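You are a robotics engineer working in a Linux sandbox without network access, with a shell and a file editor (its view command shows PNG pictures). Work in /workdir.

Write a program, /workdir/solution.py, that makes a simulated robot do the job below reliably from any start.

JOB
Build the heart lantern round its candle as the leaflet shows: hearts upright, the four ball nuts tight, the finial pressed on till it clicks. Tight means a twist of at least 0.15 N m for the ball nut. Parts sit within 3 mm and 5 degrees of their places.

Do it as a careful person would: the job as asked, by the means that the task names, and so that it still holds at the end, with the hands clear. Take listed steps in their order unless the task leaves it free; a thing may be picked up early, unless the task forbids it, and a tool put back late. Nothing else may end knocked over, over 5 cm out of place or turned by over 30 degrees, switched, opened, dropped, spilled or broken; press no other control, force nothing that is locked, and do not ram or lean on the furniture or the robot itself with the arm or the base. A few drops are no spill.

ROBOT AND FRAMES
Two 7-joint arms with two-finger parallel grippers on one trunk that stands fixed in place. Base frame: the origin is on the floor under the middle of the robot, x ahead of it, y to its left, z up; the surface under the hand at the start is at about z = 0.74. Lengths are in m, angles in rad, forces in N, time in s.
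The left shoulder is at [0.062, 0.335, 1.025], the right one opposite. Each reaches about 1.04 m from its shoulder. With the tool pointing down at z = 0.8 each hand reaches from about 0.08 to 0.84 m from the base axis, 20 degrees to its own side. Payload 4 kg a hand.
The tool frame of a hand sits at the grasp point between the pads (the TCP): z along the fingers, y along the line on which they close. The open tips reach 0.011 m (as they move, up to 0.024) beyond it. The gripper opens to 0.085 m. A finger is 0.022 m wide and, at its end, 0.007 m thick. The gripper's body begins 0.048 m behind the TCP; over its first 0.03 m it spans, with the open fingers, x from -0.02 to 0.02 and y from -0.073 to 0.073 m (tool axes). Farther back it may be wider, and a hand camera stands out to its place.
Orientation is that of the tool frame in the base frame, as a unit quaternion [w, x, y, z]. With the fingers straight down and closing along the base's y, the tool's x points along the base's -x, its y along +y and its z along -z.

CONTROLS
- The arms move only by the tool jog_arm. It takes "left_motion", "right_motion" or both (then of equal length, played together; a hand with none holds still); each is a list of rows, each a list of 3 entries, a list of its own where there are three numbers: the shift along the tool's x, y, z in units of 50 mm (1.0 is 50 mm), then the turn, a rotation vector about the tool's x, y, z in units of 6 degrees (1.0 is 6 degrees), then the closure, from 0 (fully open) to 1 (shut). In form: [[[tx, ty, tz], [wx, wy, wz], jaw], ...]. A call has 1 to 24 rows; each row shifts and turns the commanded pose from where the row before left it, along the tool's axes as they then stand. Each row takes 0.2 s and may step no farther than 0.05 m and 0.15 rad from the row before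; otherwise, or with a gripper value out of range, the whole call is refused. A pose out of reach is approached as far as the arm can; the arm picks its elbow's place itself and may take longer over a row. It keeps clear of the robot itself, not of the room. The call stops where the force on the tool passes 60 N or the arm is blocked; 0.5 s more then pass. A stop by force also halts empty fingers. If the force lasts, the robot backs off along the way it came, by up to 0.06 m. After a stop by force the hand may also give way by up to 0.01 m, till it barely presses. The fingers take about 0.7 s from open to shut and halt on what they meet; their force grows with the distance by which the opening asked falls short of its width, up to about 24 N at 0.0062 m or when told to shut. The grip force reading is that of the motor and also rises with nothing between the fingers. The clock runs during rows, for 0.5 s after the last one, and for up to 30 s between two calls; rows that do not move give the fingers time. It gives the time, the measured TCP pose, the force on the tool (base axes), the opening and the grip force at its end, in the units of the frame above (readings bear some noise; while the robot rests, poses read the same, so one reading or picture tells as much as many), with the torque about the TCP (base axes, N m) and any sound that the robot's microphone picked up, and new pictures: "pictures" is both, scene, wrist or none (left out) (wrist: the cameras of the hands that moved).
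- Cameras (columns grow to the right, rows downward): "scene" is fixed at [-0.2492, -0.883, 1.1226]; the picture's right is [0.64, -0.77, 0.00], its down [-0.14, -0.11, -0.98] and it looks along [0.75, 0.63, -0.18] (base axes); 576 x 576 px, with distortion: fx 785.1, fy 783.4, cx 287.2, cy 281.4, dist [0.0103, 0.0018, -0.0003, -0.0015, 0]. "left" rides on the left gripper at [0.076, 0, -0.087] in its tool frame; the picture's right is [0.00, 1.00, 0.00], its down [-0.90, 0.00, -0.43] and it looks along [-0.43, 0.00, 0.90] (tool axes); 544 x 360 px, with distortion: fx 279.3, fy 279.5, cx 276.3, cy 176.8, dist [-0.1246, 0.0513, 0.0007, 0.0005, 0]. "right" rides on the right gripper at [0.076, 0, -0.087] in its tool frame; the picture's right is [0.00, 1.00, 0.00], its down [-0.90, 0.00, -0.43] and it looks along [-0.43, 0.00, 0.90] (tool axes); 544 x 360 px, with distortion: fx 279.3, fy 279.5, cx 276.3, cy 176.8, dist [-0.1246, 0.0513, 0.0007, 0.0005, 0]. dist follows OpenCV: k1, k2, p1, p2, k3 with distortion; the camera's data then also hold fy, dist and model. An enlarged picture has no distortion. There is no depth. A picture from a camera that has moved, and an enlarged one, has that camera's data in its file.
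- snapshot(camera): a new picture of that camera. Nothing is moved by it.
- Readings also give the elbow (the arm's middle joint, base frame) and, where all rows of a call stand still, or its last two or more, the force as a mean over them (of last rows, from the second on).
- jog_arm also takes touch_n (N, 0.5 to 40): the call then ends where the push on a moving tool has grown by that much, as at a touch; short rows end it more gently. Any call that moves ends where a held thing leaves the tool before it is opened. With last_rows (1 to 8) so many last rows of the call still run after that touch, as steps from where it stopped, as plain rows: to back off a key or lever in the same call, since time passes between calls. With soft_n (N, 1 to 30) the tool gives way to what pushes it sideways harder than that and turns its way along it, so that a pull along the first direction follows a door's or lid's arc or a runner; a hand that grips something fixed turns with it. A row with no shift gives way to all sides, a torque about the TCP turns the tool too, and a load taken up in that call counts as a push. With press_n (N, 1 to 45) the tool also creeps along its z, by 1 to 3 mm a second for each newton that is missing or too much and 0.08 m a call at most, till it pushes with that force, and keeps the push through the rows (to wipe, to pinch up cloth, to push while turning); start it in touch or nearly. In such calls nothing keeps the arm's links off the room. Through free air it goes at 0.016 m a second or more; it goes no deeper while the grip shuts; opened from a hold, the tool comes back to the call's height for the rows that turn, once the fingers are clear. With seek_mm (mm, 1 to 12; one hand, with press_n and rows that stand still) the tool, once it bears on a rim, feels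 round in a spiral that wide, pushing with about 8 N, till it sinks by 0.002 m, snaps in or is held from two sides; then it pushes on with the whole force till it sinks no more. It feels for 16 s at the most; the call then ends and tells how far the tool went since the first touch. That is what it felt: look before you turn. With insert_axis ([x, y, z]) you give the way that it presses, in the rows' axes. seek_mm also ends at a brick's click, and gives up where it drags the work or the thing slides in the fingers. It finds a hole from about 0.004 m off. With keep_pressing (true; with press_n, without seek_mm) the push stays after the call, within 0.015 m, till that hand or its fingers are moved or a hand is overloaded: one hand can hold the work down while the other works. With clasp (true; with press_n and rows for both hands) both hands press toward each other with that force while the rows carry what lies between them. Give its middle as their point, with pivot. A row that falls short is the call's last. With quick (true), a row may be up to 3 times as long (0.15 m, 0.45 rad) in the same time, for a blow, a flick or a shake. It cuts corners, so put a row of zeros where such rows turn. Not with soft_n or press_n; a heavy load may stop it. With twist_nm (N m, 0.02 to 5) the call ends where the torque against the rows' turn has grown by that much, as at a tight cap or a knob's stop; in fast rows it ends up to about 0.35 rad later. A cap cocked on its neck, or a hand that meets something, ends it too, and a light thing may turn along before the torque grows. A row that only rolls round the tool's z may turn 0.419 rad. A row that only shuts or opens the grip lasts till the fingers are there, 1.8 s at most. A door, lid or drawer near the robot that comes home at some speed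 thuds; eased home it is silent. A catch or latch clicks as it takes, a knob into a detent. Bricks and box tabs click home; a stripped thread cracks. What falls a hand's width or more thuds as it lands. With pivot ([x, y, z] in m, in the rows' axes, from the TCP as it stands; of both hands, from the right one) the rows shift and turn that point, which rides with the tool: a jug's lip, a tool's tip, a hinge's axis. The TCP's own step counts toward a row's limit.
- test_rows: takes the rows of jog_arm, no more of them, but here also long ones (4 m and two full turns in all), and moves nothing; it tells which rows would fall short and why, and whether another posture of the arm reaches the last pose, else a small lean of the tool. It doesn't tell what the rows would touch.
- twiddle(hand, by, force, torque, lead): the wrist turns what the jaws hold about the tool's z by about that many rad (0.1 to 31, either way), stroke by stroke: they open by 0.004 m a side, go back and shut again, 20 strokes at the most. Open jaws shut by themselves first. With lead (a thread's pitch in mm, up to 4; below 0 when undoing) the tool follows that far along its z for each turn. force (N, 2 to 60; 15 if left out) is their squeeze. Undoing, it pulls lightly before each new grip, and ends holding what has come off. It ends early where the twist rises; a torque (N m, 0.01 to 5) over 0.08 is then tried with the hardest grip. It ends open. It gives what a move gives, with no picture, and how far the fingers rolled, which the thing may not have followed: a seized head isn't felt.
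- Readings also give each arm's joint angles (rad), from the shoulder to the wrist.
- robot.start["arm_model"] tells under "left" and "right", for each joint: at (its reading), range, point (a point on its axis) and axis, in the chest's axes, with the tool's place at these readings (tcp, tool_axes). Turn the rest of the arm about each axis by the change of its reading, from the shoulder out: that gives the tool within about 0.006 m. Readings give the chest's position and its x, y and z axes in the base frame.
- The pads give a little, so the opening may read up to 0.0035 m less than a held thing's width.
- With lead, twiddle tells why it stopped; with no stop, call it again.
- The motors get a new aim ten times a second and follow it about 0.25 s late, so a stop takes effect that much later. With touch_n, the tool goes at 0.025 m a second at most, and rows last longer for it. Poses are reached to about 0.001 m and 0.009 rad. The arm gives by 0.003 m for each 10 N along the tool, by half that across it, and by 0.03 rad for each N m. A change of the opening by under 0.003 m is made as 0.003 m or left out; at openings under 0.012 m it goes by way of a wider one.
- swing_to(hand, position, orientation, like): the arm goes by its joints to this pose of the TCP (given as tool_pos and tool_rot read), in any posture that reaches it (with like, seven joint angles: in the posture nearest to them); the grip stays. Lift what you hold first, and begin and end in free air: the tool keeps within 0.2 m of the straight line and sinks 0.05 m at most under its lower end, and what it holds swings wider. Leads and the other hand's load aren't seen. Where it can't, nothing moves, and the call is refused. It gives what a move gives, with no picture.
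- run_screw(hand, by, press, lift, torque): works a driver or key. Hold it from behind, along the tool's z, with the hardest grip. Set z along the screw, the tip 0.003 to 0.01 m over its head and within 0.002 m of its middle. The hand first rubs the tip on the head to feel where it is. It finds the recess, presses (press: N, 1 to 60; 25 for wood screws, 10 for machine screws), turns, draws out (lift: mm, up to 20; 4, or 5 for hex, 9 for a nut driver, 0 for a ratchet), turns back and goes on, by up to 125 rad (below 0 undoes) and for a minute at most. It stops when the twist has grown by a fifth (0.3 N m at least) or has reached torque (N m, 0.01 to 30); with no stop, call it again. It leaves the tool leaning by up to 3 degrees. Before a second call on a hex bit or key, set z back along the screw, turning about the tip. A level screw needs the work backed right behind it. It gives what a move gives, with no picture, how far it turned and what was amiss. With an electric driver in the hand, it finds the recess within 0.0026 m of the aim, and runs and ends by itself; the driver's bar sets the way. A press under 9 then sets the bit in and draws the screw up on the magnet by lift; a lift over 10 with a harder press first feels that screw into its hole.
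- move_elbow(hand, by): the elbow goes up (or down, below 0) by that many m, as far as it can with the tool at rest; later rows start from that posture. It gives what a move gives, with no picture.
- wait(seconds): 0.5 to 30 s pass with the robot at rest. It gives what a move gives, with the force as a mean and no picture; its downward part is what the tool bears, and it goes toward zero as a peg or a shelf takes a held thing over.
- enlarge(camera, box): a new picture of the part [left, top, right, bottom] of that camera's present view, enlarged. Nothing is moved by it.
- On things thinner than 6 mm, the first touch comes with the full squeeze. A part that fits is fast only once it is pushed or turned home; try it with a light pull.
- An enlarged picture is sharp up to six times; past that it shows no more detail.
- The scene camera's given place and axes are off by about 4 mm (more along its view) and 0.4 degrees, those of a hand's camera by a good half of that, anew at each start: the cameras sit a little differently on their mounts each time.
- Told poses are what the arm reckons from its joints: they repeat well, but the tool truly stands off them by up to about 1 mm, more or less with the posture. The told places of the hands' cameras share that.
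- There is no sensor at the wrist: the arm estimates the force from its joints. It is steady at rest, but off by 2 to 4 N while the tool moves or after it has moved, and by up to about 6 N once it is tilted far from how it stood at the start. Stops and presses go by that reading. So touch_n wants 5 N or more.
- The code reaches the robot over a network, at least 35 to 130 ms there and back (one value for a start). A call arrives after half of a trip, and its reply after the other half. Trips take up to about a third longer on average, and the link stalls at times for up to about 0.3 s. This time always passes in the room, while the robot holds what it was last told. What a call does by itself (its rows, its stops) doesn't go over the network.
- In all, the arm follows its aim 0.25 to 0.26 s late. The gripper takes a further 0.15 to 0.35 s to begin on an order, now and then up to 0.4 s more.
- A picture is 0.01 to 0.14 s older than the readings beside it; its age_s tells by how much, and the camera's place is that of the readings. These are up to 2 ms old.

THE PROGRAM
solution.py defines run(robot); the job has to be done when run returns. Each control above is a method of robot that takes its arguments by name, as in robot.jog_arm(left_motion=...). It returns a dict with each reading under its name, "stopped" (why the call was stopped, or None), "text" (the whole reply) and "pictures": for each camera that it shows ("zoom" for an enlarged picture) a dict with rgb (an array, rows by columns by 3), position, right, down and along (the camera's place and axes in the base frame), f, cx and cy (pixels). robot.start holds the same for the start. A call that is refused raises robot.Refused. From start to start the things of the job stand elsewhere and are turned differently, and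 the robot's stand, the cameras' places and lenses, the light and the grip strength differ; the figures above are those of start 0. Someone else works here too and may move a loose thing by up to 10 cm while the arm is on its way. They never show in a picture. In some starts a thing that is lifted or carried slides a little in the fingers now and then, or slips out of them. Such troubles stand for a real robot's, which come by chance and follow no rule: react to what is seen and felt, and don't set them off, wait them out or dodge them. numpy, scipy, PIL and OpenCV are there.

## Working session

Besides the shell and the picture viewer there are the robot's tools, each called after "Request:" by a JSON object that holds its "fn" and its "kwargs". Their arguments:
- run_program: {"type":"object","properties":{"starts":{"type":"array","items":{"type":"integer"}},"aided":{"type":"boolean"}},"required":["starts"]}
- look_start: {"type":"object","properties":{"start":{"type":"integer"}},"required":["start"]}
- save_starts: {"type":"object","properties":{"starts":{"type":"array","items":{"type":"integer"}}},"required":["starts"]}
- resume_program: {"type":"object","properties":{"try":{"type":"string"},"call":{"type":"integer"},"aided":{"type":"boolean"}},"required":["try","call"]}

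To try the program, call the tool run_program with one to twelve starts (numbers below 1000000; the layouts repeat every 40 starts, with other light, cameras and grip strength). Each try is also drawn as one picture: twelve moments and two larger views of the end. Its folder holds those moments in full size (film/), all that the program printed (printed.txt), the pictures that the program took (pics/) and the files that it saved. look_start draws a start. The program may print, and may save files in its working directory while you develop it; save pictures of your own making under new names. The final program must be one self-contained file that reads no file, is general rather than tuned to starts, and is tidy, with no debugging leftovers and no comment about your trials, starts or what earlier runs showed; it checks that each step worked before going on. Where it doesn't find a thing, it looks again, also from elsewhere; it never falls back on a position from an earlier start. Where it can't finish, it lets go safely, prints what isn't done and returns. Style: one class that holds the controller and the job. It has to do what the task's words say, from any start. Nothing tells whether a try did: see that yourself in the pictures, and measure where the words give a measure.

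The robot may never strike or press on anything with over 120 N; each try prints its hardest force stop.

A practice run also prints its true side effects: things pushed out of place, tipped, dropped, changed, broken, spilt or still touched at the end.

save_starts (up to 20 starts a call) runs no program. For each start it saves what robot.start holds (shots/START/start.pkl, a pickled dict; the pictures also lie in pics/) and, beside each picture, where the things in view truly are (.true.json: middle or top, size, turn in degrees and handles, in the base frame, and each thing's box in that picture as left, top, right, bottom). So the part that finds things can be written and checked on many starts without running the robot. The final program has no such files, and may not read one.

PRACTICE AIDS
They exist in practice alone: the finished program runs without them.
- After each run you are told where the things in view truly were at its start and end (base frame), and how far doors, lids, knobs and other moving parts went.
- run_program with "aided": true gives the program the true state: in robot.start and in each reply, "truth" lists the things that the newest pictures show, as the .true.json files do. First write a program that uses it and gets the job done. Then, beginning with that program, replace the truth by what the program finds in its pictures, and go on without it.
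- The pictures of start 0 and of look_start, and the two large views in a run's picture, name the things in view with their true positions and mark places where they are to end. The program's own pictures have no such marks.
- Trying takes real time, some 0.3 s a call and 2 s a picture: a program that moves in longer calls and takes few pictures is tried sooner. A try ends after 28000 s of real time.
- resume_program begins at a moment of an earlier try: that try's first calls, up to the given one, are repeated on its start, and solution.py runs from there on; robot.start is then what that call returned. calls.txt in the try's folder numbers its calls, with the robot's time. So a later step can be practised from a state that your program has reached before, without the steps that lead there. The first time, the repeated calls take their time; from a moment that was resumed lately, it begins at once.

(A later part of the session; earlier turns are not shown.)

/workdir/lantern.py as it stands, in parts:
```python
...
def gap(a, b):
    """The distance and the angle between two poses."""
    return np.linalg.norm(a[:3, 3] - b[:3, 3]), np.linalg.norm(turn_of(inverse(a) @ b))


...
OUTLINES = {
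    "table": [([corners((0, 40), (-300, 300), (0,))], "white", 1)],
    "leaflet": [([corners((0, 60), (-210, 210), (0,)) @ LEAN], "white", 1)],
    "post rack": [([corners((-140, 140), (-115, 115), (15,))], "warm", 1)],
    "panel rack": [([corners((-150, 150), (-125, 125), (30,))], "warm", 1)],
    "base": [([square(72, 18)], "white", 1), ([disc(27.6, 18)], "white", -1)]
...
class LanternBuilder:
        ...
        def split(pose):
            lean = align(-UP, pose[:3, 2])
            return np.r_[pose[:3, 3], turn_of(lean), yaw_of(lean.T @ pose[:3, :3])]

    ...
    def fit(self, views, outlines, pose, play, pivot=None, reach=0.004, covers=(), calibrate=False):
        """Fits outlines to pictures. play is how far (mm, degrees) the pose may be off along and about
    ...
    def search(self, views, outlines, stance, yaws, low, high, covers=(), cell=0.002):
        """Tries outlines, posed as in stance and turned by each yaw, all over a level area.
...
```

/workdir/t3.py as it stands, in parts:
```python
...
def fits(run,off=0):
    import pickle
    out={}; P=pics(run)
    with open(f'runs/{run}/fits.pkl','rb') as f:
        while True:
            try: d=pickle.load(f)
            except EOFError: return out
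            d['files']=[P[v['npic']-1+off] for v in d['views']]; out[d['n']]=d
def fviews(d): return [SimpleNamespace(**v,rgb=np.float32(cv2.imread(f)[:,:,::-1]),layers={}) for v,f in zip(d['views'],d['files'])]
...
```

```bash
cd /workdir && cat > t49.py <<'E'
import t3,glob,re
from lantern import *
np.set_printoptions(suppress=True,precision=2,linewidth=200)
S=t3.S
for d in sorted(glob.glob('runs/038_start*')):
    run=d[5:]; L=open(d+'/log.txt').read().split('\n'); F=None
    for i,l in enumerate(L):
        if 'SIGHT' in l and 'finial' in l:
            n=int(re.search(r'fit(\d+)',L[i-2]).group(1)); F=F or t3.fits(run); f=F[n]; v=t3.fviews(f)
            res=[]
            for o in ([(OUTLINES['finial'][0][0],'any',0)],):
                p,q=S.fit(v,o,f['pose'],f['play'],f['pivot'],f['reach'],f['covers']); res.append((round(q,2),(p-f['out'][0])[:3,3]*1e3,round(np.degrees(gap(p,f['out'][0])[1]),1)))
            print(run,n,v[0].hand,'red %.2f'%f['out'][1],*res)
E
python3 t49.py; sed -n '/#700 /,/#790 /p' runs/038_start215/log.txt | grep -v "locate\|move_elbow" | cut -c1-190 | tail -75
```

```text
038_start167 144 left red 0.55 (np.float64(0.9), array([-0.16, -0.22, -0.11]), np.float64(0.4))
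038_start167 147 right red 1.00 (np.float64(0.94), array([-0.06,  0.38,  0.26]), np.float64(0.5))
038_start167 149 right red 1.00 (np.float64(1.0), array([ 0.06, -0.05, -0.01]), np.float64(0.3))
038_start169 150 left red 0.77 (np.float64(0.84), array([0.02, 0.69, 0.19]), np.float64(0.6))
038_start169 153 right red 1.00 (np.float64(1.0), array([0.03, 0.01, 0.25]), np.float64(0.4))
038_start169 155 right red 1.00 (np.float64(1.0), array([ 0.02, -0.01,  0.04]), np.float64(0.2))
038_start170 137 left red 0.79 (np.float64(0.85), array([0.05, 1.29, 0.44]), np.float64(1.1))
038_start170 140 right red 1.00 (np.float64(1.0), array([0.12, 0.42, 1.34]), np.float64(1.0))
038_start178 125 left red 0.35 (np.float64(0.88), array([-0.55,  0.42, -0.19]), np.float64(1.1))
038_start178 128 left red 0.34 (np.float64(0.88), array([-0.6 ,  0.02, -0.21]), np.float64(1.2))
038_start178 131 left red 0.38 (np.float64(0.88), array([-0.5 ,  0.49, -0.2 ]), np.float64(1.0))
038_start178 134 left red 0.45 (np.float64(0.89), array([-0.21, -0.59, -0.12]), np.float64(0.4))
038_start178 137 right red 1.00 (np.float64(1.0), array([0.05, 0.04, 0.05]), np.float64(0.0))
038_start178 139 right red 1.00 (np.float64(1.0), array([0.  , 0.03, 0.1 ]), np.float64(0.2))
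038_start200 128 left red 0.76 (np.float64(0.93), array([0.09, 1.39, 0.75]), np.float64(0.5))
038_start200 131 right red 1.00 (np.float64(1.0), array([-0.02,  0.25,  0.22]), np.float64(0.2))
038_start200 133 right red 1.00 (np.float64(1.0), array([ 0.12, -0.32, -0.19]), np.float64(0.7))
038_start207 129 left red 0.57 (np.float64(0.9), array([-0.13,  1.07,  0.13]), np.float64(0.5))
038_start207 132 right red 1.00 (np.float64(0.95), array([ 0.12, -0.24, -0.09]), np.float64(0.6))
038_start207 134 right red 0.95 (np.float64(0.96), array([ 0.13, -0.53, -0.33]), np.float64(1.0))
038_start210 137 left red 0.77 (np.float64(0.92), array([-0.03,  1.82,  0.74]), np.float64(0.8))
038_start210 140 right red 1.00 (np.float64(1.0), array([-0.01,  0.17,  0.13]), np.float64(0.1))
038_start210 142 right red 1.00 (np.float64(1.0), array([ 0.06, -0.26, -0.23]), np.float64(0.4))
038_start211 144 left red 0.75 (np.float64(0.86), array([-0.02,  0.44,  0.1 ]), np.float64(0.4))
038_start211 147 right red 1.00 (np.float64(0.91), array([-0.57,  4.15,  2.92]), np.float64(5.2))
038_start211 149 right red 1.00 (np.float64(1.0), array([ 0.13, -0.68, -0.5 ]), np.float64(1.1))
038_start213 127 left red 0.79 (np.float64(0.84), array([-0.09,  0.32, -0.01]), np.float64(0.7))
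038_start213 130 right red 1.00 (np.float64(1.0), array([0.01, 0.1 , 0.05]), np.float64(0.1))
038_start213 132 right red 1.00 (np.float64(1.0), array([0.02, 0.12, 0.12]), np.float64(0.1))
038_start215 140 left red 0.77 (np.float64(0.86), array([0.01, 0.62, 0.17]), np.float64(0.6))
038_start215 143 right red 1.00 (np.float64(0.95), array([-0.07,  0.31,  0.38]), np.float64(0.1))
038_start215 145 right red 1.00 (np.float64(1.0), array([0.  , 0.05, 0.13]), np.float64(0.2))
038_start217 124 left red 0.75 (np.float64(0.83), array([-0.02,  1.  ,  0.25]), np.float64(1.1))
038_start217 127 right red 1.00 (np.float64(0.89), array([-0.05,  0.66,  4.36]), np.float64(4.0))
038_start217 129 right red 1.00 (np.float64(1.0), array([-0.02,  0.33,  0.38]), np.float64(0.2))
  #710 t1949 l  (450.1,384.8,1079.8) y0.0 t0.3 F [-1.3, -0.1, 0.3] Mz 0.08 w52.8 q-0.1,0.1   
  #711 t1950 r  (449.4,-385.2,1109.5) y-0.3 t0.3 F [2.1, 0.1, -2.0] Mz -0.14 w41.2 q0.1,0.2   
  #712 t1952 r  (600.0,-234.6,1109.6) y-0.1 t25.5 F [1.6, -0.8, -0.4] Mz 0.06 w41.2 q0.0,-0.3   
  #714 t1953 r  (599.3,-235.2,1109.5) y-0.1 t25.5 F [1.6, -0.7, -0.4] Mz 0.05 w41.2 q0.0,-0.3   
  #715 t1955 r  (572.3,-115.5,1109.7) y-0.1 t25.4 F [2.0, -1.8, -1.1] Mz 0.09 w41.2 q-0.0,-0.6   
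  #717 t1956 r  (572.5,-115.8,1109.8) y-0.1 t25.4 F [2.0, -1.8, -1.1] Mz 0.08 w41.2 q-0.0,-0.6   
  #718 t1957 r  (600.1,4.2,1109.6) y-0.1 t25.4 F [1.3, -1.6, -2.7] Mz 0.03 w41.2 q-0.0,-0.7   
  #720 t1961 r  (774.4,-146.1,1109.2) y-74.3 t23.0 F [0.9, -0.4, -1.7] Mz -0.06 w41.2 q0.1,-1.5   
  #721 t1964 r  (774.1,-145.7,950.0) y-74.7 t10.2 F [2.1, -0.1, -0.4] Mz -0.05 w41.2 q0.1,-1.5   
  #723 t1967 r  (789.1,-125.4,950.7) y-0.3 t14.0 F [2.0, -2.0, -2.0] Mz 0.09 w41.2 q-0.1,-0.3   
  #724 t1968 r  (789.1,-125.6,950.6) y-0.3 t14.0 F [2.2, -1.5, -2.0] Mz 0.09 w41.2 q-0.1,-0.3   
  #726 t1972 r  (774.5,-108.0,950.4) y75.3 t12.0 F [2.4, -0.8, -1.2] Mz 0.11 w41.2 q-0.2,1.0   
  #727 t1973 r  (774.4,-107.9,950.2) y75.4 t12.0 F [2.3, -0.7, -1.2] Mz 0.11 w41.2 q-0.2,1.0   
  fit132 confirm #728 (757.6,-134.9,748.7) y-59.5 t87.7 d [ 0.2 -0.  -0.3] q0.87
  RECOVERED finial #708-728 (722.4,-115.9,747.0) y-81.3 t87.7 -> (757.6,-134.9,748.7) y-59.5 t87.7
  #729 t1977 r  (743.4,-143.1,950.1) y30.3 t12.0 F [2.7, 0.4, -0.6] Mz -0.07 w52.1 q-0.1,0.3   
  #730 t1979 r  (743.6,-143.0,826.8) y30.4 t12.0 F [0.9, -1.2, -1.7] Mz 0.1 w52.1 q-0.1,0.3   
  fit133 spot #731 (757.3,-134.5,748.7) y-59.4 t87.7 d [0.5 0.5 0. ] q0.85
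  #732 t1980 r  (749.9,-139.1,792.5) y30.4 t12.0 F [0.2, -0.8, -0.4] Mz -0.01 w52.1 q-0.1,0.3   
  #733 t1982 r  (754.5,-136.4,767.3) y30.4 t12.0 F [1.5, -2.0, 0.7] Mz -0.06 w52.1 q-0.1,0.3 {'touch_n': 8.0}  
  #734 t1984 r  (754.4,-136.1,768.2) y30.7 t11.9 F [-0.3, -0.5, -1.0] Mz 0.02 w0.0 q-0.1,0.3   
  #735 t1985 r  (754.4,-136.2,768.2) y30.7 t11.9 F [-0.3, -0.5, -1.0] Mz 0.03 w52.1 q-0.1,0.3   
  #736 t1986 r  (745.0,-141.6,816.6) y30.7 t11.9 F [1.1, -1.6, -0.7] Mz 0.01 w52.1 q-0.1,0.3   
  #737 t1988 r  (744.9,-141.3,823.7) y30.7 t11.9 F [1.4, -2.0, -2.2] Mz -0.12 w52.1 q-0.1,0.3   
  #738 t1993 r  (734.9,-147.9,822.9) y-134.1 t23.0 F [2.3, -1.4, -1.7] Mz 0.11 w52.1 q0.4,-2.1   
  #739 t1994 r  (733.7,-148.5,823.5) y-149.2 t24.1 F [1.8, 0.0, -1.7] Mz 0.02 w52.1 q0.5,-2.2   
  fit134 spot #740 (757.3,-134.5,748.7) y-53.4 t87.7 d [0. 0. 0.] q0.00
  TROUBLE #740 the finial isn't where it was | stage>shift>take>grasp>spot
== CKPT trouble4 call 741 t 1994.3 real 5283
  #742 t1997 r  (734.2,-147.9,1109.3) y-149.4 t24.1 F [1.3, 0.6, -0.4] Mz -0.08 w52.1 q0.6,-2.6   
  #743 t2002 r  (600.8,-254.3,1109.4) y0.1 t25.7 F [3.5, -1.1, -0.6] Mz 0.12 w52.1 q0.2,-0.2   
  #745 t2004 r  (600.9,-254.3,1109.8) y-0.0 t25.7 F [3.5, -1.2, -0.5] Mz 0.13 w52.1 q0.2,-0.2   
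  #746 t2005 r  (600.1,-133.8,1109.9) y0.0 t25.5 F [3.1, -1.7, -1.2] Mz -0.1 w52.1 q0.2,-0.4   
  #748 t2006 r  (599.9,-134.3,1109.9) y-0.1 t25.5 F [3.1, -1.7, -1.2] Mz -0.1 w52.1 q0.2,-0.4   
  #749 t2008 r  (600.0,-14.1,1109.7) y-0.1 t25.5 F [2.4, -1.1, -1.0] Mz -0.03 w52.1 q0.2,-0.6   
  #751 t2012 r  (781.4,-93.9,1110.5) y-74.1 t25.9 F [1.9, 0.1, -0.7] Mz 0.18 w52.1 q0.3,-1.6   
  #752 t2014 r  (781.1,-94.1,950.5) y-74.3 t13.9 F [2.2, -2.1, 0.1] Mz 0.04 w52.1 q0.3,-1.6   
  #754 t2017 r  (795.7,-74.4,950.4) y-0.7 t18.1 F [0.8, -0.9, -1.2] Mz 0.08 w52.1 q0.1,-0.3   
  #755 t2019 r  (795.6,-74.5,950.4) y-0.8 t18.1 F [0.7, -0.8, -1.2] Mz 0.08 w52.1 q0.1,-0.3   
  #757 t2022 r  (781.3,-54.8,950.7) y75.5 t15.8 F [2.4, -3.2, -0.5] Mz 0.1 w52.1 q-0.0,0.9   
  #758 t2023 r  (781.3,-54.9,950.8) y75.4 t15.8 F [2.4, -3.2, -0.4] Mz 0.1 w52.1 q-0.0,0.9   
  fit135 confirm #759 (763.1,-82.8,748.5) y-60.6 t87.7 d [-0.2  0.6 -0.5] q0.84
  RECOVERED finial #741-759 (757.3,-134.5,748.7) y-59.4 t87.7 -> (763.1,-82.8,748.5) y-60.6 t87.7
  #760 t2027 r  (749.5,-91.4,950.1) y29.4 t12.0 F [1.6, 0.0, -0.2] Mz -0.09 w52.1 q0.0,0.2   
  #761 t2030 r  (748.7,-90.8,826.1) y29.3 t11.9 F [1.2, -1.1, 0.0] Mz -0.19 w52.1 q0.1,0.3   
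  fit136 spot #762 (762.9,-82.2,748.5) y-60.5 t87.7 d [ 0.7 -0.2  0. ] q0.86
  #763 t2031 r  (755.6,-86.2,792.8) y29.5 t11.9 F [0.3, 0.9, -0.9] Mz -0.1 w52.1 q0.1,0.3   
  #764 t2033 r  (760.1,-83.5,769.1) y29.5 t11.9 F [1.1, -1.4, -0.7] Mz -0.01 w52.1 q0.1,0.2 {'touch_n': 8.0}  
  #765 t2034 r  (763.8,-86.0,777.9) y29.3 t12.6 F [1.9, -0.1, -0.6] Mz 0.08 w0.0 q0.1,0.3  STOP 1: the held thing left the tool 
  #766 t2036 r  (763.9,-85.9,777.5) y29.3 t12.6 F [1.4, -1.1, -1.2] Mz 0.02 w52.1 q0.1,0.3   
  #767 t2037 r  (754.3,-91.2,826.0) y29.3 t12.6 F [0.5, -2.5, -0.3] Mz 0.12 w52.1 q0.1,0.2   
  TROUBLE #767 there is no room or reach to take the finial | hand_over>stage>shift>take>grasp
== CKPT trouble5 call 768 t 2037.4 real 5327
  #769 t2040 r  (749.1,-89.8,826.4) y29.8 t12.0 F [0.8, -1.0, 0.3] Mz 0.1 w52.1 q0.1,0.3   
  fit137 spot #770 (769.0,-81.4,748.5) y-74.4 t87.7 d [0.1 0.8 0. ] q0.80
  #771 t2041 r  (749.5,-91.3,826.6) y29.7 t12.1 F [-0.9, -1.5, -2.7] Mz 0.01 w52.1 q0.1,0.3   
  #772 t2042 r  (753.3,-85.9,826.4) y15.3 t12.2 F [1.2, -0.8, -1.3] Mz 0.23 w52.1 q0.1,-0.0   
  fit138 spot #773 (769.2,-81.3,748.5) y-74.4 t87.7 d [0.1 0.  0. ] q0.84
  #774 t2044 r  (760.1,-83.2,792.7) y15.3 t12.2 F [0.6, 0.5, -0.8] Mz -0.03 w52.1 q0.1,-0.0   
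  #775 t2046 r  (765.1,-81.7,768.2) y15.3 t12.2 F [0.8, 0.5, -0.9] Mz 0.01 w52.1 q0.1,-0.0 {'touch_n': 8.0}  
  #776 t2047 r  (765.7,-81.2,767.9) y15.3 t12.1 F [0.9, -0.4, -0.6] Mz -0.04 w35.9 q0.1,-0.0   
  #777 t2049 r  (765.2,-81.2,780.1) y15.3 t12.1 F [0.2, 0.4, -0.9] Mz -0.25 w35.9 q0.1,-0.0   
  #778 t2050 r  (765.2,-81.6,901.7) y15.3 t12.1 F [1.2, -1.0, -1.4] Mz -0.05 w35.9 q0.1,-0.0   
  #779 t2054 r  (534.5,269.2,900.5) y44.4 t13.2 F [1.6, -2.3, -2.4] Mz 0.13 w35.9 q0.1,-0.1   
  #780 t2056 r  (534.8,268.8,801.0) y44.5 t12.3 F [1.1, -1.8, 0.2] Mz 0.01 w35.9 q0.1,-0.1   
  #781 t2058 r  (534.7,268.8,781.8) y44.5 t12.2 F [0.8, -0.3, -0.1] Mz -0.16 w35.9 q0.1,-0.1 {'touch_n': 5} STOP 6: touch 
  #782 t2060 r  (533.9,269.4,781.7) y44.5 t12.2 F [2.4, -0.7, 0.7] Mz -0.06 w52.1 q0.1,-0.1   
  #783 t2061 r  (525.6,262.3,830.1) y44.5 t12.2 F [1.0, -1.2, -3.4] Mz 0.02 w52.1 q0.1,-0.1   
  #784 t2064 r  (526.6,262.8,1080.0) y44.6 t23.0 F [1.2, -1.8, -1.1] Mz 0.23 w52.1 q0.1,-0.1   
  #785 t2068 r  (448.7,-384.1,1081.4) y-0.2 t0.2 F [1.3, -0.4, -1.5] Mz 0.01 w52.1 q0.4,0.2   
  #786 t2070 l  (537.1,270.5,1080.2) y45.0 t0.2 F [-1.4, 1.6, 0.7] Mz 0.05 w52.8 q-0.1,-0.9   
  #787 t2073 l  (537.1,269.7,839.2) y45.0 t0.2 F [-1.6, 1.7, 1.7] Mz 0.07 w52.8 q-0.0,-0.9   
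  fit139 spot #788 (537.9,270.3,762.0) y-45.9 t87.7 d [0.  0.3 0. ] q0.96
  #789 t2074 l  (538.1,270.1,805.3) y44.0 t0.3 F [-1.2, 1.2, 1.3] Mz 0.11 w52.8 q-0.0,-0.9   
  #790 t2076 l  (537.7,270.3,780.1) y44.0 t0.3 F [-1.7, 1.0, 0.7] Mz 0.18 w52.8 q-0.1,-0.9 {'touch_n': 8.0}  
```

```bash
cd /workdir && cat src/50_find.py; sed -n '/#400 /,/#426 /p' runs/038_start169/log.txt | grep -v "move_elbow" | cut -c1-190
```

```text
    # ------------------------------------------------------------ finding things

    def all(self, *kinds):
        return [thing for thing in self.things if thing.kind in kinds]

    def one(self, kind):
        return self.all(kind)[0]

    def add(self, kind, seat, on=None):
        """Lists a thing; its seat is its pose on what it stands on, or in the room."""
        pose = on.pose @ seat if on else seat
        self.things.append(SimpleNamespace(kind=kind, pose=pose, seat=seat, on=on, grip=None,
                                           built=None, lost=False))

    def put(self, thing, pose):
        """Notes where a thing is, and with it all that stands on it."""
        thing.pose = pose
        for other in self.things:
            if other.on is thing:
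                other.pose = pose @ other.seat

    def surface(self, places):
        """The height of the table, a rack, or the lantern's base or roof under these places."""
        height = np.full(np.shape(places)[:-1], TABLE)
        for thing in self.all("post rack", "panel rack", "base", "roof"):
            if thing.kind.endswith("rack") or thing.built and not thing.lost:
                half = SOLIDS[thing.kind][0][1]
                local = (np.asarray(places)[..., :2] - thing.pose[:2, 3]) @ thing.pose[:2, :2]
                height = np.maximum(height, (abs(local) < half[:2]).all(-1) * (thing.pose[2, 3] + 2 * half[2]))
        return height

    def find(self, kind, views, low, high, count=1):
        """The poses of up to so many things of a kind that rest in an area."""
        stance, yaws = STANCES.get(kind, frame()), np.array(YAWS.get(kind, [0])) * DEG
        others, rows = self.obstacles(), []
        area = np.stack(np.meshgrid(*np.linspace(low, high, 60).T), -1)
        for level in np.unique(self.surface(area)):
            part = area[self.surface(area) == level]
            places, scores, best = self.search(views, OUTLINES[kind], raised(stance, level), yaws,
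                                               part.min(0) - 0.015, part.max(0) + 0.015, others)
            good = (scores > MATCH.get(kind, 0.5)) & (self.surface(places) == level)
            rows.append(np.column_stack([places[good], np.full(good.sum(), level), best[good], scores[good]]))
        rows, poses = np.vstack(rows), []
        while len(poses) < count:
            for pose, solid in others:
                rows = rows[distance(rows[:, :3] + 0.008 * UP, pose, solid) > 0.003]
            if not len(rows):
                break
            best = rows[rows[:, 4].argmax()]
            poses.append(frame(best[:3], yaw=best[3]) @ stance)
            others = [(poses[-1], solid) for solid in SOLIDS.get(kind, [])]
        return poses

    def hover(self, hand, x, y):
        """Goes high over the table, with the camera straight down."""
        self.travel(hand, downward([x, y, 1.11], np.pi, -25.5 * DEG))

    def sweep(self, attempt):
        """Pictures of the whole table, from other places with each attempt."""
        x, shift = ((0.56, 0), (0.48, -0.07), (0.62, -0.04))[attempt]
        views = []
        for hand, ys in (("right", (-0.36, -0.14)), ("left", (0.44, 0.25, 0.06))):
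            self.use(hand)
            for y in ys:
                self.hover(hand, x, y + shift)
                views.append(self.look(hand))
        return views

    def survey(self):
        """Finds the table's edge, the racks, the leaflet and all parts, and sets up the cameras."""
        views = []
        for attempt in range(3):
            views += self.sweep(attempt)
            missing = self.take_stock(views)
            if not missing:
                break
        else:
            raise Trouble(f"the {missing} wasn't found")
        for hand in HANDS:
            self.calibrate(hand)
        for view in views:
            view.eye = view.told @ self.mount[view.hand]
        for rack in self.all("post rack", "panel rack"):
            self.put(rack, self.fit(views, OUTLINES[rack.kind], rack.pose, (5, 5, 0, 0, 0, 2), reach=0.007,
                                    covers=self.obstacles([rack]))[0])

    def take_stock(self, views):
        """Lists the things in these pictures; gives the first kind that is missing."""
        self.things, self.fixtures = [], []
        edge = self.find("table", views, (0.2, -0.02), (0.55, 0.02))
        if not edge:
            return "table"
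        self.front = edge[0][0, 3]
        for kind, low, high in (("panel rack", (self.front + 0.12, -0.6), (0.8, -0.15)),
                                ("post rack", (self.front + 0.12, 0.05), (0.8, 0.55)),
                                ("leaflet", (self.front + 0.385, -0.15), (self.front + 0.47, 0.15))):
            poses = self.find(kind, views, low, high)
            if not poses:
                return kind
            self.add(kind, poses[0])
        for y in (-0.087, -0.029, 0.029, 0.087):
            self.add("post", frame([0.1, y, 0.003], yaw=np.pi / 2), self.one("post rack"))
        for x, y, colour in ((0.0675, -0.064, "red"), (0.0675, 0.064, "pink"),
                             (0.1225, 0.064, "red"), (0.1225, -0.064, "pink")):
            self.add(colour + " panel", frame([x, y, 0.003], yaw=-np.pi / 2), self.one("panel rack"))
        rack, table = self.one("panel rack").pose[:2, 3], ((self.front, -0.55), (0.9, 0.65))
        for kind, count in (("roof", 1), ("base", 1), ("cup", 1), ("candle", 1), ("finial", 1), ("nut", 4)):
            poses = self.find(kind, views, *((rack - 0.1, rack + 0.1) if kind == "roof" else table), count)
            if len(poses) < count:
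                return kind
            for pose in poses:
                self.add(kind, pose)
        self.wall = max(0.54, self.one("post rack").pose[1, 3] + 0.28)
        self.fixtures = [(frame([self.front, 0, TABLE]), block((0, 900), (-900, 900), (-50, 0))),
                         (frame([0, self.wall, TABLE]), block((0, 1200), (0, 200), (0, 900)))]
        return None

    def calibrate(self, hand):
        """Finds how the camera sits on the hand, from views of the base from several sides."""
        base = self.one("base")
        self.use(hand)
        for _ in range(3):
            views = []
            for yaw, pitch, shift in ((180, -25, (0.07, 0.03)), (100, 0, (0.02, 0.04)), (180, 0, (0.03, -0.04)),
                                      (260, 0, (0.02, -0.04))):
                pose = downward(base.pose[:3, 3] + 0.2 * UP, yaw * DEG, pitch * DEG) @ frame([-shift[0], shift[1], 0])
                while self.slack(hand, pose) < 0:
                    pose[:2, 3] -= 0.02 * self.stretch(hand, pose)[:2]
                self.travel(hand, pose)
                views.append(self.look_at(hand, apply(base.pose, square(80, 18))))
            pose, share = self.fit(views, OUTLINES["base"], base.pose, (5, 5, 0, 0, 0, 3), reach=0.007,
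                                   covers=self.obstacles([base]), calibrate=True)
            if share > 0.78:
                base.pose = pose
                return
            self.mount[hand] = np.eye(4)
            self.recover(base)
            self.use(hand)
        raise Trouble(f"the {hand} camera couldn't be set up")

    def locate(self, views, kind, pose, yaws, shifts, cell, covers=None):
        """Which of a pose's turns and shifts matches the pictures best: (score, pose)."""
        poses = [frame(pose[:3, 3], turn(yaw * DEG * UP) @ pose[:3, :3]) for yaw in yaws]
        scores = self.match(views, outlines_of(kind, pose), poses, shifts, cell, covers)
        liking = scores - 0.002 / cell * np.linalg.norm(shifts, axis=1) * (covers is not None)
        k, j = np.unravel_index(liking.argmax(), scores.shape)
        return scores[k, j], frame(shifts[j]) @ poses[k]

    def spot(self, hand, thing, radius=0.012):
        """Looks closely at a thing where it is thought to be, and notes where it is; gives the picture."""
        outlines, play = outlines_of(thing.kind, thing.pose), play_of(thing.kind, thing.pose)
        top, held = np.vstack(outlines[0][0]), self.held[hand]
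        view = self.look_at(hand, apply(thing.pose, top), radius + 0.005)
        covers = self.obstacles([thing])
        if held:
            covers += [(view.tool @ held.grip, solid) for solid in SOLIDS[held.kind]]
        cell = np.clip(np.ptp(top, axis=0).max() / 44, 0.5 * MM, 1.2 * MM)
        score, pose = self.locate([view], thing.kind, thing.pose, np.unique(np.arange(-3, 4) * play[5]),
                                  lattice(*[span(radius, cell)] * 2, [0]), cell, covers)
        pose, share = self.fit([view], outlines, pose, play, reach=2.5 * cell, covers=covers)
        if min(score, share) < 0.45:
            thing.lost = True
            raise Trouble(f"the {thing.kind} isn't where it was")
        if thing.on and not (thing.built and thing.kind == "post"):
            change = pose @ inverse(thing.pose) if thing.kind == "roof" else frame((pose - thing.pose)[:3, 3])
            self.put(thing.on, change @ thing.on.pose)
        self.put(thing, pose)
        return view

    def landmark(self):
        """The part by which the lantern is found: its base or, once that is on, its roof."""
        return self.one("roof" if self.one("roof").built else "base")

    def free_hand(self, place):
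        """The empty hand nearest to a place, with the other one out of its way."""
        hand = min(HANDS, key=lambda hand: abs(self.shoulder[hand][1] - place[1]) + bool(self.held[hand]))
        self.use(hand)
        return hand

    def scan(self, thing, place):
        """Poses round about a place at which a thing may be."""
        kind, hand, views = thing.kind, self.free_hand(place), []
        height = thing.pose[2, 3] if thing.built else TABLE + 0.08 * (kind in LYING)
        for dx, dy in ((-0.05, -0.12), (-0.15, 0), (-0.05, 0.12)):
            self.hover(hand, np.clip(place[0] + dx, 0.42, 0.6), np.clip(place[1] + dy, -0.45, 0.44))
            views.append(self.look_at(hand, square(160) + [*place, height]))
        places = lattice(*[span(0.18, 0.003)] * 2, [0])
        if thing.built:
            pose = frame([*place, height], thing.pose[:3, :3])
            return [self.locate(views, kind, pose, YAWS[kind], places, 0.003)[1]]
        if kind not in LYING:
            return self.find(kind, views, place - 0.16, place + 0.16)
        places[:, :2] += place
        places[:, 2] = self.surface(places)
        places = np.unique(np.vstack([places, np.minimum(places, [9, 9, TABLE + 0.003])]), axis=0)
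        for pose, solid in self.obstacles():
            places = places[distance(places + 0.05 * UP, pose, solid) > 0.006]
        stances = [(frame(), UPRIGHT_YAWS[kind])]
        if kind not in PANELS:
            stances += [(lying(kind, slope * DEG), range(0, 360, 4)) for slope in (0, -14, 14, -35, 35, 60)]
        matches = [self.locate(views, kind, frame([*place, TABLE]) @ stance, yaws, places - [*place, TABLE], 0.003)
                   for stance, yaws in stances]
        poses = [pose for score, pose in sorted(matches, key=lambda match: -match[0])[:2] if score > 0.5]
        return self.fit_red_patch(views, place) + poses if kind in PANELS else poses

    def confirm(self, kind, pose):
        """Looks closely from three sides at where a thing may be; gives its pose, or None."""
        cloud, views = apply(pose, skin(kind)), []
        x, y, _ = cloud.mean(0)
        hand, covers = self.free_hand((x, y)), self.obstacles()
        place = [max(x, 0.35), y, max(cloud[:, 2].max() + 0.11, 0.95)]
        for swing in (-1.3, 0, 1.3):
            self.approach(hand, downward(place, np.pi + swing) @ frame([0.02, 0, 0]))
            views.append(self.look_at(hand, cloud, 0.012))
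        if fallen(kind, pose):
            middle = middle_of(kind, pose)
            if kind in PANELS:
                starts, play = self.fit_red_patch(views, (x, y)), (5, 5, 5, 4, 4, 4)
            else:
                starts, play = [middle @ frame(rotation=turn([0, np.pi, 0])) @ inverse(middle) @ pose], (5, 5, 5, 7, 4, 0)
            pose, share = max((self.fit(views, FALLEN[kind], start, play, middle_of(kind, start), 0.008, covers)
                               for start in (pose, *starts)), key=lambda fit: fit[1])
        else:
            pose, play = frame(pose[:3, 3], yaw=yaw_of(pose)) if kind in LYING else pose, play_of(kind, pose)
            yaws = np.add.outer(np.arange(-3, 4) * play[5], (0, 90, 180, 270) if kind == "post" else 0)
            score, pose = self.locate(views, kind, pose, np.unique(yaws),
                                      lattice(*[span(0.007, MM)] * 2, span(0.012, 2 * MM)), MM, covers)
            pose, share = self.fit(views, OUTLINES[kind], pose, play + (0, 0, 3, 0, 0, 0), reach=0.003, covers=covers)
            share = min(score, share)
        twin = any(gap(other.pose, pose)[0] < 0.012 for other in self.things
                   if SOLIDS[other.kind] is SOLIDS[kind] and not other.lost)
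        if share < (0.65 if fallen(kind, pose) else 0.5) or twin:
            return None
        return self.face_up(views, kind, pose) if kind in PANELS else pose

    def hunt(self, thing):
        """The pose of a lost thing; it is looked for round about, and then all over the table."""
        last = thing.pose[:2, 3]
        places = sorted(lattice(self.front + np.array([0.1, 0.32]), span(0.44, 0.22)),
                        key=lambda place: np.linalg.norm(place - last))
        for place in [last, *places]:
            for guess in self.scan(thing, place):
                if (pose := self.confirm(thing.kind, guess)) is not None:
                    return pose
        raise Stuck(f"the {thing.kind} wasn't found again")

    def recover(self, thing):
        """Finds a thing again. What has come out of the lantern has to be built in anew."""
        whole = thing is self.landmark() or thing.kind == "base"
        if thing.built and not whole:
            self.recover(self.landmark())
        thing.lost = True
        pose = self.confirm(thing.kind, thing.pose) if thing.built else None
        if thing.built and whole:
            self.put(self.one("base"), (self.hunt(thing) if pose is None else pose)
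                     @ inverse(thing.pose) @ self.one("base").pose)
        elif pose is None:
            self.done = [step for step in self.done if step != thing.built]
            thing.on, thing.built = None, None
            self.put(thing, self.hunt(thing))
        thing.lost = False
  fit85 spot #400 (384.3,179.8,749.0) y0.0 t0.0 d [0.3 0.1 0. ] q1.00
  #401 t810 l  (383.7,178.4,818.8) y-25.8 t0.1 F [-0.4, 0.9, 0.1] Mz -0.12 w40.3 q0.1,0.1   
  #402 t812 l  (384.1,178.8,819.4) y16.9 t0.3 F [1.1, 0.1, 0.0] Mz -0.07 w40.3 q0.3,-0.4   
  #403 t814 l  (383.4,178.4,819.3) y59.3 t0.1 F [0.1, -0.3, -0.5] Mz -0.08 w40.3 q0.5,-1.0   
  #404 t816 l  (384.2,178.5,819.0) y94.6 t0.1 F [0.5, -1.0, -0.3] Mz 0.13 w40.3 q0.7,-1.5   
  locate nut 0.90 (384.3,179.2,749.0) y0.0 t0.0
  fit86 spot #406 (384.5,179.1,749.0) y0.0 t0.0 d [ 0.1 -0.2  0. ] q1.00
  EXAMINE #406 (384.5,179.5,749.0) y0.0 t0.0 tilt 0
  #407 t819 l  (383.8,178.6,827.5) y94.6 t0.2 F [-0.1, -0.5, 0.4] Mz -0.07 w40.3 q0.4,-1.8   
  #408 t821 l  (383.9,178.8,827.5) y58.2 t0.1 F [-1.1, 1.0, 0.8] Mz -0.13 w40.3 q0.2,-1.3   
  #409 t822 l  (384.0,179.5,827.3) y29.0 t0.4 F [-0.2, 0.4, 0.9] Mz 0.08 w40.3 q0.1,-0.9   
  #410 t824 l  (383.8,179.8,827.5) y0.2 t0.3 F [0.0, 1.2, 0.3] Mz 0.02 w40.3 q-0.1,-0.5   
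  locate nut 0.89 (383.9,179.5,749.0) y0.0 t0.0
  fit87 spot #411 (384.1,179.4,749.0) y0.0 t0.0 d [ 0.2 -0.1  0. ] q1.00
  #412 t825 l  (383.6,179.3,792.3) y-0.2 t0.3 F [0.7, 0.9, 1.3] Mz 0.03 w40.3 q-0.1,-0.5   
  #413 t827 l  (383.9,178.4,782.2) y-0.2 t0.2 F [1.8, -0.3, 2.5] Mz 0.01 w40.3 q-0.1,-0.5 {'touch_n': 8.0} STOP 5: touch 
  #414 t827 l  (383.8,178.5,782.3) y-0.2 t0.3 F [1.6, 0.1, 1.8] Mz 0.01 w40.3 q-0.1,-0.5   
  #415 t829 l  (383.7,178.9,832.8) y-0.2 t0.2 F [-0.1, 0.8, 0.6] Mz 0.07 w40.3 q-0.1,-0.5   
  TROUBLE #415 there is no room or reach to take the nut | attempt>advance>fit_nut>take>grasp
== CKPT trouble1 call 416 t 828.8 real 1703
  #417 t831 l  (383.8,179.0,832.4) y-36.4 t0.2 F [0.0, 0.5, 1.3] Mz -0.2 w40.3 q-0.3,0.0   
  #418 t833 l  (383.5,179.0,831.9) y-73.1 t0.2 F [-0.4, -0.3, 0.2] Mz 0.05 w40.3 q-0.4,0.5   
  #419 t834 l  (384.4,179.0,832.0) y-109.8 t0.1 F [-0.6, 0.8, 0.5] Mz -0.12 w40.3 q-0.6,1.0   
  #421 t838 l  (383.9,179.0,831.7) y-146.0 t0.2 F [-0.9, 0.5, 1.0] Mz -0.24 w40.3 q-0.3,1.9   
  #422 t839 l  (383.6,179.3,818.7) y-145.9 t0.2 F [-0.8, 0.4, 1.0] Mz -0.11 w40.3 q-0.3,1.9   
  locate nut 0.37 (374.6,207.5,749.0) y0.0 t0.0
  fit88 spot #423 (375.6,209.4,749.0) y0.0 t0.0 d [1.  1.8 0. ] q1.00
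  TROUBLE #423 the nut isn't where it was | fit_nut>stand_up>examine>examine>spot
== CKPT trouble2 call 424 t 839.2 real 1717
  #425 t842 l  (382.9,179.6,1110.0) y-146.0 t0.3 F [-0.3, 0.9, 0.2] Mz -0.09 w40.3 q-0.4,2.1   
  #426 t844 l  (391.6,148.8,1109.6) y-109.5 t6.4 F [-0.3, 0.9, -0.3] Mz -0.12 w40.3 q-0.4,1.3   
```

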